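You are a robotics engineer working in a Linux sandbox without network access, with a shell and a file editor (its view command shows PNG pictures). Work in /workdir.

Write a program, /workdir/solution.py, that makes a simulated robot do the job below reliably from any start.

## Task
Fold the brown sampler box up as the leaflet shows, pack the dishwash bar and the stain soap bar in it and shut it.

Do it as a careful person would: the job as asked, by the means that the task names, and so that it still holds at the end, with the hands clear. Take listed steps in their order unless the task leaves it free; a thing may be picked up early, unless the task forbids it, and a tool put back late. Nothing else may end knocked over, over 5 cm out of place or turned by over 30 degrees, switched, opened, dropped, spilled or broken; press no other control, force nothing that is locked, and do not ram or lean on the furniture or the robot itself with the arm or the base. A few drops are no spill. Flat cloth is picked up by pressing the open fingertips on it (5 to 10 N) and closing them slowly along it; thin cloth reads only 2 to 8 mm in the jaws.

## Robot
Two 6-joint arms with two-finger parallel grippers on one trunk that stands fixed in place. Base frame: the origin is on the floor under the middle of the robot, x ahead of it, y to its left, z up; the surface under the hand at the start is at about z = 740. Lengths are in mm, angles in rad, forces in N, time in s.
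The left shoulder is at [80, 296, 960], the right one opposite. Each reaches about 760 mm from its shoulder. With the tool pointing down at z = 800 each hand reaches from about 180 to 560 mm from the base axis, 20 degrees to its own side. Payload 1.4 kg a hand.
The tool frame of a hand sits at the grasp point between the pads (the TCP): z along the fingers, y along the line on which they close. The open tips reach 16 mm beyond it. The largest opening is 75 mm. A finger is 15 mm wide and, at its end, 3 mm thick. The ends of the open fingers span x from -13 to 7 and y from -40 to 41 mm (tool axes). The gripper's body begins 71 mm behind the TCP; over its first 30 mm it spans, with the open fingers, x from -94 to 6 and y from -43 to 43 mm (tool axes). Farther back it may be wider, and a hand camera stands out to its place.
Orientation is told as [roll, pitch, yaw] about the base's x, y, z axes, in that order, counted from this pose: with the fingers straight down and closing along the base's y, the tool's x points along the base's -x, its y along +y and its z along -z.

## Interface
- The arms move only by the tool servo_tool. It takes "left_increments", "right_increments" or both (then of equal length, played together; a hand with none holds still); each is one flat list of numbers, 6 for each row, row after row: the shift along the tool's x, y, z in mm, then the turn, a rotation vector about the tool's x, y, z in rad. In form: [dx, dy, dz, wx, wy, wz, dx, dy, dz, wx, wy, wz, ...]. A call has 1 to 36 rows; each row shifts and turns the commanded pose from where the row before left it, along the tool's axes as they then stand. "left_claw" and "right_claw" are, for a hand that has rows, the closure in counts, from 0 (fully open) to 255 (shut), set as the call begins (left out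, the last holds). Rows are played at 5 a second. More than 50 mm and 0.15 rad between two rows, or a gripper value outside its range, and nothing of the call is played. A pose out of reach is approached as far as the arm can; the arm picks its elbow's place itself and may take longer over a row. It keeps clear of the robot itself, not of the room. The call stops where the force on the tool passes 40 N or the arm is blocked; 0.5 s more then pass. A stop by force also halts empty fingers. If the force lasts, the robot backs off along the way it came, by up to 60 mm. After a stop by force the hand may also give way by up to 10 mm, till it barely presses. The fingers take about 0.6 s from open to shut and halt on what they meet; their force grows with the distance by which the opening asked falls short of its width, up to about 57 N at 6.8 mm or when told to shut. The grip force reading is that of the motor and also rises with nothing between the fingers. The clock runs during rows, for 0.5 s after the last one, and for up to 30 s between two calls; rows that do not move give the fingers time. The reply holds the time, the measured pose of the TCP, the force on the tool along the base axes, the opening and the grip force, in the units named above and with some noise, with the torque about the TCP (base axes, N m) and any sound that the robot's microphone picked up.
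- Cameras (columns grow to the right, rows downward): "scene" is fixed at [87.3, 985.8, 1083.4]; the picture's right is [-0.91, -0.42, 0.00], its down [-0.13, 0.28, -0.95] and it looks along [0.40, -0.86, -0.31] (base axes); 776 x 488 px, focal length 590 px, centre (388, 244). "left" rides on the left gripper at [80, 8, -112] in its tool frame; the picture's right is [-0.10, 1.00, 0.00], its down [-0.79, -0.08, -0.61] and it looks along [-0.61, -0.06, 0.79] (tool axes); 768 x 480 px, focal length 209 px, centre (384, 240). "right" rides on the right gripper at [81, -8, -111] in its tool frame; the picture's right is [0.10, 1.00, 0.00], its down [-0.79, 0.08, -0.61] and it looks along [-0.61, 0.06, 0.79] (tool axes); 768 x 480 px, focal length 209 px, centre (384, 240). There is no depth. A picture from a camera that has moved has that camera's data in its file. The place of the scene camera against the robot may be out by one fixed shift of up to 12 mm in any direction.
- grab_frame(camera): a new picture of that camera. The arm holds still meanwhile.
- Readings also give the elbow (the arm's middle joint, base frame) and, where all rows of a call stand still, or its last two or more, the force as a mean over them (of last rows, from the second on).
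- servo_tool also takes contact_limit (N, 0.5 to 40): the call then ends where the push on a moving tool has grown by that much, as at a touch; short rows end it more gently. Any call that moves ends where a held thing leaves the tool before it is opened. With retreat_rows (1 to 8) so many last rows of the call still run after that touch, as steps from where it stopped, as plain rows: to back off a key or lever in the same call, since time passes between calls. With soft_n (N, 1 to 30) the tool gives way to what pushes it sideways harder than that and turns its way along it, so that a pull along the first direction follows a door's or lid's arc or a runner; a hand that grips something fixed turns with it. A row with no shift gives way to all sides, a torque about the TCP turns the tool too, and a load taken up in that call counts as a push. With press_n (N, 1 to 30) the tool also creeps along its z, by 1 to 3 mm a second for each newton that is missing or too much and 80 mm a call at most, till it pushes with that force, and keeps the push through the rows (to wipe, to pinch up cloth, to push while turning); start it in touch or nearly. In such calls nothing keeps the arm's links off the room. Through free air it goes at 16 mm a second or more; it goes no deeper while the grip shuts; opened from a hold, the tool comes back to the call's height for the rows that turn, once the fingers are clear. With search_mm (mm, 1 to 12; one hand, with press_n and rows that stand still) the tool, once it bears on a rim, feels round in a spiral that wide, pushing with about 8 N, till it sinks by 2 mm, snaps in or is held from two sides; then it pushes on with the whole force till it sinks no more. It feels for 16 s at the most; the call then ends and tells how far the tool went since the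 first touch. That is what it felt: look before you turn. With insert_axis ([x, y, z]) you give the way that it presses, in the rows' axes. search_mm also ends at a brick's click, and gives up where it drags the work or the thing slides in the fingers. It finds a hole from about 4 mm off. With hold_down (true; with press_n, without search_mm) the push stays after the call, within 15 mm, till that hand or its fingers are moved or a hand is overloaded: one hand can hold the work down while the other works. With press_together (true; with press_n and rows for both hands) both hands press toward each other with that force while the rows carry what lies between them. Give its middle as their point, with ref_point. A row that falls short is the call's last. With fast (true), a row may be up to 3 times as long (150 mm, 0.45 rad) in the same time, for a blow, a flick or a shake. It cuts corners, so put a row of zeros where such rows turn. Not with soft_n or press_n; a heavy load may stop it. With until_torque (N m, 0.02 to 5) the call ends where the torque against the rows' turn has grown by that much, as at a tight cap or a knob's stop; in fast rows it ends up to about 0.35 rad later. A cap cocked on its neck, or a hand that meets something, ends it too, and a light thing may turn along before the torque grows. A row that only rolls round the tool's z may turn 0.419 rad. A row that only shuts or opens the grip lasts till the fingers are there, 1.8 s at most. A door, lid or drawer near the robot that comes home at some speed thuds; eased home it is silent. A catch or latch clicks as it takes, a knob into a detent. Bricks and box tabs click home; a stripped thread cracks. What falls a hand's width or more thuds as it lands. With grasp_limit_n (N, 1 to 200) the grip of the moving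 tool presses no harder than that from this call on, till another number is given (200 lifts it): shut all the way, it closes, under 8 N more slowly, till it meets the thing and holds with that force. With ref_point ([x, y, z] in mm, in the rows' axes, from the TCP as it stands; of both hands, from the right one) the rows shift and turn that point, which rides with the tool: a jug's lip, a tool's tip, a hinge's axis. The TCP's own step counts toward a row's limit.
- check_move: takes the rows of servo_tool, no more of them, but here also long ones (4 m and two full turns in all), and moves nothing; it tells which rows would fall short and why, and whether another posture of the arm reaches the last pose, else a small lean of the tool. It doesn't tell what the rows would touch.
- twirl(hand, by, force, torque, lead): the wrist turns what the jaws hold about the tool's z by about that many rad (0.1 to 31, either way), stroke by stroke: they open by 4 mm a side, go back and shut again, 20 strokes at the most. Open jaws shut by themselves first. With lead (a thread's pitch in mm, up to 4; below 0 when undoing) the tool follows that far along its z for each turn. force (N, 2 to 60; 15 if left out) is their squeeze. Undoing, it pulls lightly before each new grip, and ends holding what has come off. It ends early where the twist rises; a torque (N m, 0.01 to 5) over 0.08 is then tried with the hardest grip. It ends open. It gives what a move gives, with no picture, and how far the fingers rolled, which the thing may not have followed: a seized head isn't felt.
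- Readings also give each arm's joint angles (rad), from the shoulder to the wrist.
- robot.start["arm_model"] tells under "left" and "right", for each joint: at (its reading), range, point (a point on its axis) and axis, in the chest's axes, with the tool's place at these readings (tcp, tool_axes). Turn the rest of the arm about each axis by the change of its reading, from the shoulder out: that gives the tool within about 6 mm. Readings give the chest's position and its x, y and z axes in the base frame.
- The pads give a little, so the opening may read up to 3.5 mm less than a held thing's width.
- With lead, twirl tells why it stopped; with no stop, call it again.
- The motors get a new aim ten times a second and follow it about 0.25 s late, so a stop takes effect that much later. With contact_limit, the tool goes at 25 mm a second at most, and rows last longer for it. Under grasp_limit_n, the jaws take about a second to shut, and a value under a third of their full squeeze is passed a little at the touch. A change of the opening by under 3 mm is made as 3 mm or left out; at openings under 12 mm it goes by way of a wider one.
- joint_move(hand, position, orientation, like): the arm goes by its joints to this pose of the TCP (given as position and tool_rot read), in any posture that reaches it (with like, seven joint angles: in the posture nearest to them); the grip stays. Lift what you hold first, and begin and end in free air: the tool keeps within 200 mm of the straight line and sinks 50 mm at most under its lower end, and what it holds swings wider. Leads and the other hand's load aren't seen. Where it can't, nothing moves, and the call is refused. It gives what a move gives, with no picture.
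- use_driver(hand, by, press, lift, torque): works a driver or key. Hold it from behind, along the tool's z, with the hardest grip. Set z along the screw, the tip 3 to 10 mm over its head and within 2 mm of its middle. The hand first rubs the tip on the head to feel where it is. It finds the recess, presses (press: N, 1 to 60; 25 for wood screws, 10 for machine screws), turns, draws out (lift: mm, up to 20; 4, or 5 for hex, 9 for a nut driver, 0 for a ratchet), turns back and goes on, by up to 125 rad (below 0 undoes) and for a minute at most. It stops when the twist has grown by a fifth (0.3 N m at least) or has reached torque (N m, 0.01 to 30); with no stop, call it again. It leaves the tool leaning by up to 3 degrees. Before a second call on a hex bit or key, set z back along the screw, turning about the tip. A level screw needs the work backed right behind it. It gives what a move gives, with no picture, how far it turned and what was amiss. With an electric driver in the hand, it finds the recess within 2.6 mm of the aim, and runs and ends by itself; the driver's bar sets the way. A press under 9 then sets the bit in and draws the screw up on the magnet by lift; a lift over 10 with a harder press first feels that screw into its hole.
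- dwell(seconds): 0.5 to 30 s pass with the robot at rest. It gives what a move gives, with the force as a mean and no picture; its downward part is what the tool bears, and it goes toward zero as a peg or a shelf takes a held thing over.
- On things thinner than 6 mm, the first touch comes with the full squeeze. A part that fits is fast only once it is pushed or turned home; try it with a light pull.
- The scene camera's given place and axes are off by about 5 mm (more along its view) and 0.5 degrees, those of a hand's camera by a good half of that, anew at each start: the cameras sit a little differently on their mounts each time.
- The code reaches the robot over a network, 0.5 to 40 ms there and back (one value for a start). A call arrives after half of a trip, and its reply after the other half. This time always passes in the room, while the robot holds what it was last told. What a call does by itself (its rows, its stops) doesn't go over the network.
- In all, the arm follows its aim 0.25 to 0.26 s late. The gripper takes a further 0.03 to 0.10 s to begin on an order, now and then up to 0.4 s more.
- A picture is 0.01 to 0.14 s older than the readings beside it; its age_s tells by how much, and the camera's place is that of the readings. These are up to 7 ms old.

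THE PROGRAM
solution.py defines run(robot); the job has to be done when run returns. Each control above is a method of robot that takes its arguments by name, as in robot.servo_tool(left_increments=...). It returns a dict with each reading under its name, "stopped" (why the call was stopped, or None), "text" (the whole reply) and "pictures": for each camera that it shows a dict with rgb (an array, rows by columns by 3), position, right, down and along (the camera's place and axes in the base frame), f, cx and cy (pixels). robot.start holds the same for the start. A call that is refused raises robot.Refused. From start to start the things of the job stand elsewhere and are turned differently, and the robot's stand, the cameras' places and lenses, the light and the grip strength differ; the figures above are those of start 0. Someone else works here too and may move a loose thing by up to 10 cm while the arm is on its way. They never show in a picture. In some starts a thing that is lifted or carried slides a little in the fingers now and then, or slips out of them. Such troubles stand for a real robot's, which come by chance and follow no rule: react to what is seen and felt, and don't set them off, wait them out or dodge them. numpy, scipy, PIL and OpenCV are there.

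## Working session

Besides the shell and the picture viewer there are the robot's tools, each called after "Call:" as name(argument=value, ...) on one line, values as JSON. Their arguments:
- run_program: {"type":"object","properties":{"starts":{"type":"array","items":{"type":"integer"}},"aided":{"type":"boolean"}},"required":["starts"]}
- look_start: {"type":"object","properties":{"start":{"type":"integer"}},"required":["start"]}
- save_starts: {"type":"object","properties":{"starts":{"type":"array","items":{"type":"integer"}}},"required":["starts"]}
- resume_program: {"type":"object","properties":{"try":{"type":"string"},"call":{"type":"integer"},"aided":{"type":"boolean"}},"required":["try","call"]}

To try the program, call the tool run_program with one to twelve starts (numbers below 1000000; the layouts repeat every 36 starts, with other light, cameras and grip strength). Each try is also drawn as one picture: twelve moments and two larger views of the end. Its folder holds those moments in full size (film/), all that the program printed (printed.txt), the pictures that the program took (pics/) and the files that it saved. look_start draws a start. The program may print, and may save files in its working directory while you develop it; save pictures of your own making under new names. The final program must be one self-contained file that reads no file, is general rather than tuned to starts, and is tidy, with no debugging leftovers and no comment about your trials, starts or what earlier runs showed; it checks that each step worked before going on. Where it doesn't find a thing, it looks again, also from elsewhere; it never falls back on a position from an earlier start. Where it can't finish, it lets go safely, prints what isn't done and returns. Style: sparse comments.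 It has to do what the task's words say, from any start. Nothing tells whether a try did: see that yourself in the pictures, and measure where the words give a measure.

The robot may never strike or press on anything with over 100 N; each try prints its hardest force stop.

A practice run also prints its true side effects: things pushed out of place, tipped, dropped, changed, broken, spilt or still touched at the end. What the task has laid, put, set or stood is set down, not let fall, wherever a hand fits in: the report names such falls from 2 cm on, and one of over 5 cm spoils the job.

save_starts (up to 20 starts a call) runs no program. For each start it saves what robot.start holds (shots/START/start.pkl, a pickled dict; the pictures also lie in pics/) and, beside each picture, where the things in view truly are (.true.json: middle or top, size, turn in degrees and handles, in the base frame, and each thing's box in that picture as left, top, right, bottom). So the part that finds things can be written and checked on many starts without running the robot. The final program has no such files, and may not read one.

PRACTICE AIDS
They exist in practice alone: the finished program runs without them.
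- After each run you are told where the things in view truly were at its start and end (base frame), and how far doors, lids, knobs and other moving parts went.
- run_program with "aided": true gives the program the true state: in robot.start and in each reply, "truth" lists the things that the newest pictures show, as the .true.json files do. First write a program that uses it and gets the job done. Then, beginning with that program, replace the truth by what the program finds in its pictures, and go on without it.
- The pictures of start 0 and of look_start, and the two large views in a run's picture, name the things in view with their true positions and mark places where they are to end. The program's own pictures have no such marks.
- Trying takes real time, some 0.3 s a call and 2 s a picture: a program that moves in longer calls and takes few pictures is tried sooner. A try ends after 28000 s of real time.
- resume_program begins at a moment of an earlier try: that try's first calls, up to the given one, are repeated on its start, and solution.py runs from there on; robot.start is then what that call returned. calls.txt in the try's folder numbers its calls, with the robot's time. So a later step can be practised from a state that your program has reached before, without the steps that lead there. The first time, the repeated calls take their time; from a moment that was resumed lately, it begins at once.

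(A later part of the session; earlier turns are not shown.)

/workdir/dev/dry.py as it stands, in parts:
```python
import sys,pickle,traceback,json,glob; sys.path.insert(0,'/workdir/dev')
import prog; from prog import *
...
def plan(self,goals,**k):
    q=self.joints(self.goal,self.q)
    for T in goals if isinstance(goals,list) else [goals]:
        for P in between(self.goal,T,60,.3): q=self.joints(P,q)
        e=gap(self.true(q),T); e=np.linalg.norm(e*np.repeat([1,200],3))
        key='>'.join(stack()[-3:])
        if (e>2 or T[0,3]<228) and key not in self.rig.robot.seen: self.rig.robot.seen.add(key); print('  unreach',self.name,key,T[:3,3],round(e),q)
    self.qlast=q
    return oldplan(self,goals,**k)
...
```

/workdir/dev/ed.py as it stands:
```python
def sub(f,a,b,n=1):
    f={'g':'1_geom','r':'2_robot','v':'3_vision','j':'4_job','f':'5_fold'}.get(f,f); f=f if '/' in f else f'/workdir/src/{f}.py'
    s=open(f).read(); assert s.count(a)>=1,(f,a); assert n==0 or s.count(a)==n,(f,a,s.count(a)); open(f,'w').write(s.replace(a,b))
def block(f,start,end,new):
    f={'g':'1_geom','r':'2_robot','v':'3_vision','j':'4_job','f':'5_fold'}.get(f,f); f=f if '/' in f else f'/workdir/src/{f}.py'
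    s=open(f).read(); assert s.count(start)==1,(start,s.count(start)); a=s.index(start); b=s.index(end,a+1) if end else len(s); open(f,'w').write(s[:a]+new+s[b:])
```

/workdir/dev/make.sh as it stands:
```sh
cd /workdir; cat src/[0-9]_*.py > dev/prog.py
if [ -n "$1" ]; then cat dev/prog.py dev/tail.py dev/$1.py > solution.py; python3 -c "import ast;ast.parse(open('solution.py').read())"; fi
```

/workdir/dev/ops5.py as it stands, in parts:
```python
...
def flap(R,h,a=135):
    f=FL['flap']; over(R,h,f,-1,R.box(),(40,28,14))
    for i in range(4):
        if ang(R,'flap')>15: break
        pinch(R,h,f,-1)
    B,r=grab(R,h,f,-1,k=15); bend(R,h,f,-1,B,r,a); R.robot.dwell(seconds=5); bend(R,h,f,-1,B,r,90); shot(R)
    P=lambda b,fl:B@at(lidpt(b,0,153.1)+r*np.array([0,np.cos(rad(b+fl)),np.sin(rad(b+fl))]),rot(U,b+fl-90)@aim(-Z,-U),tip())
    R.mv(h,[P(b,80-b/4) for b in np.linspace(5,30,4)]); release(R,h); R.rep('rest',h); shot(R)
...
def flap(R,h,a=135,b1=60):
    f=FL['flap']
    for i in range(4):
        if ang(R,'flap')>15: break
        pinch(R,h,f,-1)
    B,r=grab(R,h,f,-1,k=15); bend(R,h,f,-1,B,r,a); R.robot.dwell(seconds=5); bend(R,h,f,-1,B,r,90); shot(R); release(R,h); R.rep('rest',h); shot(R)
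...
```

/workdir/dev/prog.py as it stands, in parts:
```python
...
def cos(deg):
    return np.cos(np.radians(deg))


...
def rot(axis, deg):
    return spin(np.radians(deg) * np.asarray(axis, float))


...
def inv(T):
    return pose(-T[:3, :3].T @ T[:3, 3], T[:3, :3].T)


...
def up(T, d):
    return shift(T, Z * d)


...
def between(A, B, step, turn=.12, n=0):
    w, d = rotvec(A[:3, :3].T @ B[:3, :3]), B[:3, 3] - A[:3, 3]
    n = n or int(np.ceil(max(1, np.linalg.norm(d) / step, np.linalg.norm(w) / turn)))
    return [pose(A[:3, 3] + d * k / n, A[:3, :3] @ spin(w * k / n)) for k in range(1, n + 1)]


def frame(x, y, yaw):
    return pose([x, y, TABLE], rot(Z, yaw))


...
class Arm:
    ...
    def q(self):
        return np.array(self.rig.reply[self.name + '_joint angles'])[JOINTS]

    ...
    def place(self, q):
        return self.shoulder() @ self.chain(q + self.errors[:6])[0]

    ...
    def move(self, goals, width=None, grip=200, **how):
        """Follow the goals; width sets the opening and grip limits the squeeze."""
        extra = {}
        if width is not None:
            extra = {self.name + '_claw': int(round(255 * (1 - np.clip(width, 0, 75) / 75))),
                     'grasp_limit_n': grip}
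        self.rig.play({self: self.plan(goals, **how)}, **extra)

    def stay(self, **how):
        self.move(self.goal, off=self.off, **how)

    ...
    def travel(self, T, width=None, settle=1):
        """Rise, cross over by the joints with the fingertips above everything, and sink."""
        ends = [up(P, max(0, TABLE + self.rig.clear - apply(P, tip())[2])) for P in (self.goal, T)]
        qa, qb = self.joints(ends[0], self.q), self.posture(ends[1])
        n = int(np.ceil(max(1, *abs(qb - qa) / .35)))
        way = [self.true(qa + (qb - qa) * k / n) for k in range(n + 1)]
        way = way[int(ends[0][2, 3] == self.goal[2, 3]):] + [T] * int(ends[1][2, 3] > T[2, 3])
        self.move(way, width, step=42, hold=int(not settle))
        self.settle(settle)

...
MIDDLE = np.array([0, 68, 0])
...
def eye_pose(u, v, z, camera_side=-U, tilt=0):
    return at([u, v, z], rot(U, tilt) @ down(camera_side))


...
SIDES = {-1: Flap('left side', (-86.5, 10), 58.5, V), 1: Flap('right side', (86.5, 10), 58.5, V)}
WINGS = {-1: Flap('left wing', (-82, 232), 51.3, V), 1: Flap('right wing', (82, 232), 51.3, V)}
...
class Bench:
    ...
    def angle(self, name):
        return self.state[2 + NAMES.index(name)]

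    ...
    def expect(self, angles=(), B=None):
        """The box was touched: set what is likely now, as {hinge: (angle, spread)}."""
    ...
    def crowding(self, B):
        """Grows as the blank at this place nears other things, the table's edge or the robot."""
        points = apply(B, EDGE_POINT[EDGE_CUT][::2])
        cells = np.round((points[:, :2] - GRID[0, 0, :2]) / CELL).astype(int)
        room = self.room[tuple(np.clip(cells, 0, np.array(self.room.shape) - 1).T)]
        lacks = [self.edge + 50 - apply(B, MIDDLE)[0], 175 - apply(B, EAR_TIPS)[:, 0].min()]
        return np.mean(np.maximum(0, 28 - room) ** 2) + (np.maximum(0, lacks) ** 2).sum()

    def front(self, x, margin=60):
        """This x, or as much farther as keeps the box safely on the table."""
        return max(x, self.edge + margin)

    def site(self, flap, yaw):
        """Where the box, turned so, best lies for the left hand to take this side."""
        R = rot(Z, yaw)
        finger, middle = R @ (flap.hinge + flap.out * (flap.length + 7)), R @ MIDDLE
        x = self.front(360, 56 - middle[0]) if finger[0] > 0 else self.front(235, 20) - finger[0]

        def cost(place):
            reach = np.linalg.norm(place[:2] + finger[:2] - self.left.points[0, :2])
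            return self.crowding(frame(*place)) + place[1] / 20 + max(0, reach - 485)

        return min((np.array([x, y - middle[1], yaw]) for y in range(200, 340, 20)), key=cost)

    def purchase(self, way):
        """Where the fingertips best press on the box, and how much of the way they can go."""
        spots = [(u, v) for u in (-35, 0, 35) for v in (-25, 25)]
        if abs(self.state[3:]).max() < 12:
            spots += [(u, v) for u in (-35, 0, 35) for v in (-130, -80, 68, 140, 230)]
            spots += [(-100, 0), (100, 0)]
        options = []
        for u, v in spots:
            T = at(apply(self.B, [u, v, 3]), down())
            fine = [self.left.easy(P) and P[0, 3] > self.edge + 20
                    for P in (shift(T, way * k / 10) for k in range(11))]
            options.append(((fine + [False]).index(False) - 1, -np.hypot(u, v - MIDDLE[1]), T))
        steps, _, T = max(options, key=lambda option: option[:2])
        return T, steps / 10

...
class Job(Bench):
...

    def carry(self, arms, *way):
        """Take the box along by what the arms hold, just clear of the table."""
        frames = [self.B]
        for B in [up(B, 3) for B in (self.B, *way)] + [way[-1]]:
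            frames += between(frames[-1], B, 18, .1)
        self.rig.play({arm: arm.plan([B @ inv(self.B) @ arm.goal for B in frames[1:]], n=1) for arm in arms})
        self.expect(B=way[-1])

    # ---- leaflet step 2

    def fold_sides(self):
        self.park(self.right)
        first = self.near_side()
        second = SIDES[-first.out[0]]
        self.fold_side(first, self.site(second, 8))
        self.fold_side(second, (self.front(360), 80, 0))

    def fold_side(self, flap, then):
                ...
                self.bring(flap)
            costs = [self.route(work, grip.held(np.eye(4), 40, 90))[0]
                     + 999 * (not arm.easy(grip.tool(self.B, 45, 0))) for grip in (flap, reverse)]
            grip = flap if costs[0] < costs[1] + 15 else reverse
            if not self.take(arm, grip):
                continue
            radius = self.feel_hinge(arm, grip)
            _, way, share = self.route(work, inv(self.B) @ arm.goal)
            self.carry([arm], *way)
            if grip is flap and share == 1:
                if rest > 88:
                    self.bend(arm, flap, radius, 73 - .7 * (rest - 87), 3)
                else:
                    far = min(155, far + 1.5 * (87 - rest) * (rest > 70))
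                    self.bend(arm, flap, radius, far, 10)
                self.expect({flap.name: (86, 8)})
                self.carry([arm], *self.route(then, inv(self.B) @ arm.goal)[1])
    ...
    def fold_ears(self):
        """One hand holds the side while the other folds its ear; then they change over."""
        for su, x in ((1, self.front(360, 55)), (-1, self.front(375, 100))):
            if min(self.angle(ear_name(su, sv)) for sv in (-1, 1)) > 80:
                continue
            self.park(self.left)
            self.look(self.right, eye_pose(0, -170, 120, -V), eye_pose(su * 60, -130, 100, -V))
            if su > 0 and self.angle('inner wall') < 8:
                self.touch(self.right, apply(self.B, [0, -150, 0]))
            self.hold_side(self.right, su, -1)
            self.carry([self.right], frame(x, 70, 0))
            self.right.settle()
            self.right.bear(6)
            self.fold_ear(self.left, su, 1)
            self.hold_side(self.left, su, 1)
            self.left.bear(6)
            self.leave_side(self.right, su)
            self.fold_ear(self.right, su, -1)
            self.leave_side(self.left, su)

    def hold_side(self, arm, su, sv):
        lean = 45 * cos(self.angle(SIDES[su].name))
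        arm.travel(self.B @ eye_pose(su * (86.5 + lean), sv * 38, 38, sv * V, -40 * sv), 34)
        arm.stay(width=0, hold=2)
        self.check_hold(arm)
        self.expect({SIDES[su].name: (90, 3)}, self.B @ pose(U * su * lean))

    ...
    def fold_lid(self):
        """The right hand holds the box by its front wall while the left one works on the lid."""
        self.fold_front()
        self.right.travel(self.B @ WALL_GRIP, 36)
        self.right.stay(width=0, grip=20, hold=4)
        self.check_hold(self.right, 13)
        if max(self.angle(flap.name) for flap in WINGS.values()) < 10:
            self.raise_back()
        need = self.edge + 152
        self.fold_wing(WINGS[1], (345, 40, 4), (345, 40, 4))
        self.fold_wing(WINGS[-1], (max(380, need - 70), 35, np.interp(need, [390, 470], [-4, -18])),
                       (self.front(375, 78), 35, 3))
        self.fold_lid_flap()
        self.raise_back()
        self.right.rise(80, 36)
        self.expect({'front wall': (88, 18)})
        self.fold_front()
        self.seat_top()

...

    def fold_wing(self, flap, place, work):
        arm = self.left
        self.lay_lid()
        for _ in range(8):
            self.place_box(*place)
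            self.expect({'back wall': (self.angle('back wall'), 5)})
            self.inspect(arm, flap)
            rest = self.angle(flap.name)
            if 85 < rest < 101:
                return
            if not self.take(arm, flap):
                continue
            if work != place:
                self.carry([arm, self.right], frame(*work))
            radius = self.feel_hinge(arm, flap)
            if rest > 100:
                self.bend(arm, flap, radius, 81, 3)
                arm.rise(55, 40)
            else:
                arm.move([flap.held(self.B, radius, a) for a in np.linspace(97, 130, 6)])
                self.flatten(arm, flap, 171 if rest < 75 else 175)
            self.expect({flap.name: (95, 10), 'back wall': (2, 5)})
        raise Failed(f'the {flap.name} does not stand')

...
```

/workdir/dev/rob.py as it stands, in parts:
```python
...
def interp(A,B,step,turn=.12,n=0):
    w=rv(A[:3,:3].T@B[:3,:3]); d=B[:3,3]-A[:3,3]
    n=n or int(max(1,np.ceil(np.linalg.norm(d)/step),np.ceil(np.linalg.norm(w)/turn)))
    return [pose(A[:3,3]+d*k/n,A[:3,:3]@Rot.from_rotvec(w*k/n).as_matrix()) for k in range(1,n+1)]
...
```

```bash
cd /workdir && python3 - <<'E'
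import sys; sys.path.insert(0,'/workdir/dev')
from ed import *
sub('r',"""        way = way[int(ends[0][2, 3] == self.goal[2, 3]):] + [T] * int(ends[1][2, 3] > T[2, 3])
""","""        if ends[0][2, 3] == self.goal[2, 3]:
            way.pop(0)
        if ends[1][2, 3] > T[2, 3]:
            way += between(ends[1], T, 22)
""")
sub('f',"""        lean = 45 * cos(self.angle(SIDES[su].name))
        arm.travel(self.B @ eye_pose(su * (86.5 + lean), sv * 38, 38, sv * V, -40 * sv), 34)
        arm.stay(width=0, hold=2)""","""        lean = max(0, 45 * cos(self.angle(SIDES[su].name)))
        arm.travel(self.B @ eye_pose(su * (86.5 + lean), sv * 38, 38, sv * V, -40 * sv), 54)
        arm.stay(width=0, hold=3)""")
sub('f',"""        need = self.edge + 152
""","")
sub('f',"""        self.fold_wing(WINGS[-1], (max(380, need - 70), 35, np.interp(need, [390, 470], [-4, -18])),
                       (self.front(375, 78), 35, 3))""","""        self.fold_wing(WINGS[-1], (398, 35, -18), (self.front(375, 78), 35, 3))""")
block('j','    def site(','    def purchase','''    def site(self, flap, yaw):
        """Where the box, turned so, best lies for the left hand to take this side."""
        R = rot(Z, yaw)
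        finger, middle = R @ (flap.hinge + flap.out * (flap.length + 7)), R @ MIDDLE
        if finger[0] > 0:
            xs = [self.front(345, 56 - middle[0])]
        else:
            xs = [self.front(x, 20) - finger[0] for x in (280, 265, 250)]

        def cost(place):
            reach = np.linalg.norm(place[:2] + finger[:2] - self.left.points[0, :2])
            return self.crowding(frame(*place)) + place[1] / 20 - place[0] / 3 + max(0, reach - 450) / 2

        return min((np.array([x, y - middle[1], yaw]) for x in xs for y in range(200, 340, 20)), key=cost)

''')
p='/workdir/dev/dry.py'
sub(p,"if (e>2 or T[0,3]<228) and","if (e>2 or T[0,3]<228 or not .72<q[2]<2.62) and")
E
sh dev/make.sh m1; python3 dev/dry.py "[(400,150,-35,165),(400,100,35,215),(450,200,145,165),(450,250,215,265),(450,200,185,315),(480,200,-30,315)]" 7 | grep -v "^  fold_sides t"
```

```text
400 150 -35 165
 at [362.9 143.2 -35. ]
  unreach left fold_side>take>scoop [273.7 217.8 807.6] 0 [ 0.6 -0.   2.6  0.4  1.6 -1.6]
  unreach left fold_side>inspect>snap [183.8 221.2 895.2] 0 [ 0.3 -0.6  2.6  1.2  1.6  2. ]
  unreach left fold_lid>fold_wing [387.5 275.5 769.1] 0 [ 0.3  0.4  2.7 -0.7  1.8 -1.3]
  unreach left fold_lid>fold_wing>flatten [358.3 273.5 774.3] 0 [ 0.4  0.3  2.8 -0.5  1.8 -1.2]
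  unreach left fold_lid>fold_wing>carry [351.5 282.1 778.3] 0 [ 0.2  0.2  2.6 -0.   1.6 -1.6]
  fold_lid t703 n403 p90 [360.  35.   0.];  pack t811 n464 p96 [360.  35.   0.];  shut t848 n482 p100 [360.  35.   0.];  let_go t857 n488 p100 [360.  35.   0.];
400 100 35 215
 at [411.6 150.1  35. ]
  unreach left fold_side>inspect>snap [183.8 221.2 895.2] 0 [ 0.3 -0.6  2.6  1.2  1.6  2. ]
  unreach left fold_lid>fold_wing [387.5 275.5 769.1] 0 [ 0.3  0.4  2.7 -0.7  1.8 -1.3]
  unreach left fold_lid>fold_wing>flatten [358.3 273.5 774.3] 0 [ 0.4  0.3  2.8 -0.5  1.8 -1.2]
  unreach left fold_lid>fold_wing>carry [351.5 282.1 778.3] 0 [ 0.2  0.2  2.6 -0.   1.6 -1.6]
  fold_lid t698 n403 p90 [360.  35.   0.];  pack t806 n464 p96 [360.  35.   0.];  shut t844 n482 p100 [360.  35.   0.];  let_go t852 n488 p100 [360.  35.   0.];
450 200 145 165
 at [375.6 259.4 145. ]
  unreach left fold_side>take>scoop [270.  321.2 771.8] 0 [-0.4  0.2  2.6  0.2  1.3  0.6]
  unreach left fold_lid>fold_wing [387.5 275.5 769.1] 0 [ 0.3  0.4  2.7 -0.7  1.8 -1.3]
  unreach left fold_lid>fold_wing>flatten [358.3 273.5 774.3] 0 [ 0.4  0.3  2.8 -0.5  1.8 -1.2]
  unreach left fold_lid>fold_wing>carry [351.5 282.1 778.3] 0 [ 0.2  0.2  2.6 -0.   1.6 -1.6]
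  fold_lid t702 n404 p90 [360.  35.   0.];  pack t810 n465 p96 [360.  35.   0.];  shut t848 n483 p100 [360.  35.   0.];  let_go t856 n489 p100 [360.  35.   0.];
450 250 215 265
 at [ 397.8  256.4 -145. ]
  unreach left fold_side>inspect>snap [447.1 190.4 866. ] 604 [ 0.2  0.1  2.2  0.8  1.6 -2.1]
  unreach left fold_lid>fold_wing [387.5 275.5 769.1] 0 [ 0.3  0.4  2.7 -0.7  1.8 -1.3]
  unreach left fold_lid>fold_wing>flatten [358.3 273.5 774.3] 0 [ 0.4  0.3  2.8 -0.5  1.8 -1.2]
  unreach left fold_lid>fold_wing>carry [351.5 282.1 778.3] 0 [ 0.2  0.2  2.6 -0.   1.6 -1.6]
  fold_lid t755 n423 p94 [360.  35.   0.];  pack t860 n484 p100 [360.  35.   0.];  shut t898 n502 p104 [360.  35.   0.];  let_go t906 n508 p104 [360.  35.   0.];
450 200 185 315
 at [ 488.3  273.1 -175. ]
  unreach left fold_lid>fold_wing [387.5 275.5 769.1] 0 [ 0.3  0.4  2.7 -0.7  1.8 -1.3]
  unreach left fold_lid>fold_wing>flatten [358.3 273.5 774.3] 0 [ 0.4  0.3  2.8 -0.5  1.8 -1.2]
  unreach left fold_lid>fold_wing>carry [332.3 277.3 778.3] 0 [ 0.3  0.2  2.7 -0.   1.6 -1.4]
  fold_lid t724 n412 p92 [375.  35.   0.];  unreach right pack>snap [409.   31.7 944.4] 0 [ 0.8  1.   0.5  1.5  1.4 -0.8]
  pack t828 n473 p98 [375.  35.   0.];  unreach left shut [375.  379.7 921.4] 2 [-0.5  0.7  1.3  1.5  0.9 -0.6]
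  shut t866 n491 p102 [375.  35.   0.];  let_go t874 n497 p102 [375.  35.   0.];
480 200 -30 315
  unreach left bring>press [514.  258.9 866. ] 0 [0.1 1.  0.7 1.4 1.6 0.1]
 at [459.8 135.4 -30. ]
  unreach left fold_side>take>scoop [505.9 237.2 863.6] 0 [ 0.2  1.1  0.7  1.5  1.5 -1.2]
  unreach left fold_lid>fold_wing [387.5 275.5 769.1] 0 [ 0.3  0.4  2.7 -0.7  1.8 -1.3]
  unreach left fold_lid>fold_wing>flatten [358.3 273.5 774.3] 0 [ 0.4  0.3  2.8 -0.5  1.8 -1.2]
  unreach left fold_lid>fold_wing>carry [332.3 277.3 778.3] 0 [ 0.3  0.2  2.7 -0.   1.6 -1.4]
  fold_lid t696 n403 p90 [375.  35.   0.];  unreach right pack>snap [409.   31.7 944.4] 0 [ 0.8  1.   0.5  1.5  1.4 -0.8]
  pack t799 n464 p96 [375.  35.   0.];  unreach left shut [375.  379.7 921.4] 2 [-0.5  0.7  1.3  1.5  0.9 -0.6]
  shut t837 n482 p100 [375.  35.   0.];  let_go t845 n488 p100 [375.  35.   0.];
```

```bash
cd /workdir && python3 - <<'E'
import sys; sys.path.insert(0,'/workdir/dev')
from ed import *
sub('f',"""        self.fold_wing(WINGS[1], (345, 40, 4), (345, 40, 4))
        self.fold_wing(WINGS[-1], (398, 35, -18), (self.front(375, 78), 35, 3))""","""        self.fold_wing(WINGS[1], (345, 40, 4))
        self.fold_wing(WINGS[-1], (self.front(395, 100), 35, -12))""")
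sub('f',"def fold_wing(self, flap, place, work):","def fold_wing(self, flap, place):")
sub('f',"""            if work != place:
                self.carry([arm, self.right], frame(*work))
""","")
block('f','    def carry(','    # ---- leaflet step 2','''    def carry(self, arm, *way):
        """Take the box along by what the arm holds, just clear of the table."""
        frames = [self.B]
        for B in [up(B, 3) for B in (self.B, *way)] + [way[-1]]:
            frames += between(frames[-1], B, 18, .1)
        arm.move([B @ inv(self.B) @ arm.goal for B in frames[1:]], n=1)
        self.expect(B=way[-1])

''')
sub('f','self.carry([arm],','self.carry(arm,',0)
sub('f','self.carry([self.right],','self.carry(self.right,',0)
E
sh dev/make.sh m1; python3 dev/dry.py "[(400,150,-35,165),(480,200,-30,315)]" 7 | grep -v "^  fold_sides t"; cp dev/prog.py dev/prog_058.py
```

```text
400 150 -35 165
 at [362.9 143.2 -35. ]
  unreach left fold_side>take>scoop [273.7 217.8 807.6] 0 [ 0.6 -0.   2.6  0.4  1.6 -1.6]
  unreach left fold_side>inspect>snap [183.8 221.2 895.2] 0 [ 0.3 -0.6  2.6  1.2  1.6  2. ]
  unreach left fold_lid>fold_wing [387.5 275.5 769.1] 0 [ 0.3  0.4  2.7 -0.7  1.8 -1.3]
  unreach left fold_lid>fold_wing>flatten [358.3 273.5 774.3] 0 [ 0.4  0.3  2.8 -0.5  1.8 -1.2]
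  unreach left fold_wing>take>scoop [333.  285.4 810.1] 0 [ 0.2  0.   2.7  0.1  1.6 -1.6]
  fold_lid t700 n403 p90 [360.  35.   0.];  pack t808 n464 p96 [360.  35.   0.];  shut t846 n482 p100 [360.  35.   0.];  let_go t854 n488 p100 [360.  35.   0.];
480 200 -30 315
  unreach left bring>press [514.  258.9 866. ] 0 [0.1 1.  0.7 1.4 1.6 0.1]
 at [459.8 135.4 -30. ]
  unreach left fold_side>take>scoop [505.9 237.2 863.6] 0 [ 0.2  1.1  0.7  1.5  1.5 -1.2]
  unreach left fold_lid>fold_wing [387.5 275.5 769.1] 0 [ 0.3  0.4  2.7 -0.7  1.8 -1.3]
  unreach left fold_lid>fold_wing>flatten [358.3 273.5 774.3] 0 [ 0.4  0.3  2.8 -0.5  1.8 -1.2]
  unreach left fold_wing>take>scoop [353.  285.4 773.4] 0 [ 0.2  0.2  2.6 -0.1  1.6 -1.6]
  fold_lid t693 n403 p90 [375.  35.   0.];  unreach right pack>snap [409.   31.7 944.4] 0 [ 0.8  1.   0.5  1.5  1.4 -0.8]
  pack t796 n464 p96 [375.  35.   0.];  unreach left shut [375.  379.7 921.4] 2 [-0.5  0.7  1.3  1.5  0.9 -0.6]
  shut t834 n482 p100 [375.  35.   0.];  let_go t842 n488 p100 [375.  35.   0.];
```

```bash
cd /workdir && python3 - <<'E'
import sys; sys.path.insert(0,'/workdir/dev')
from ed import *
sub('f',"(self.front(395, 100), 35, -12)","(415, 35, -12)")
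E
sh dev/make.sh m1; cp dev/prog.py dev/prog_058.py
```

```text
(no output)
```

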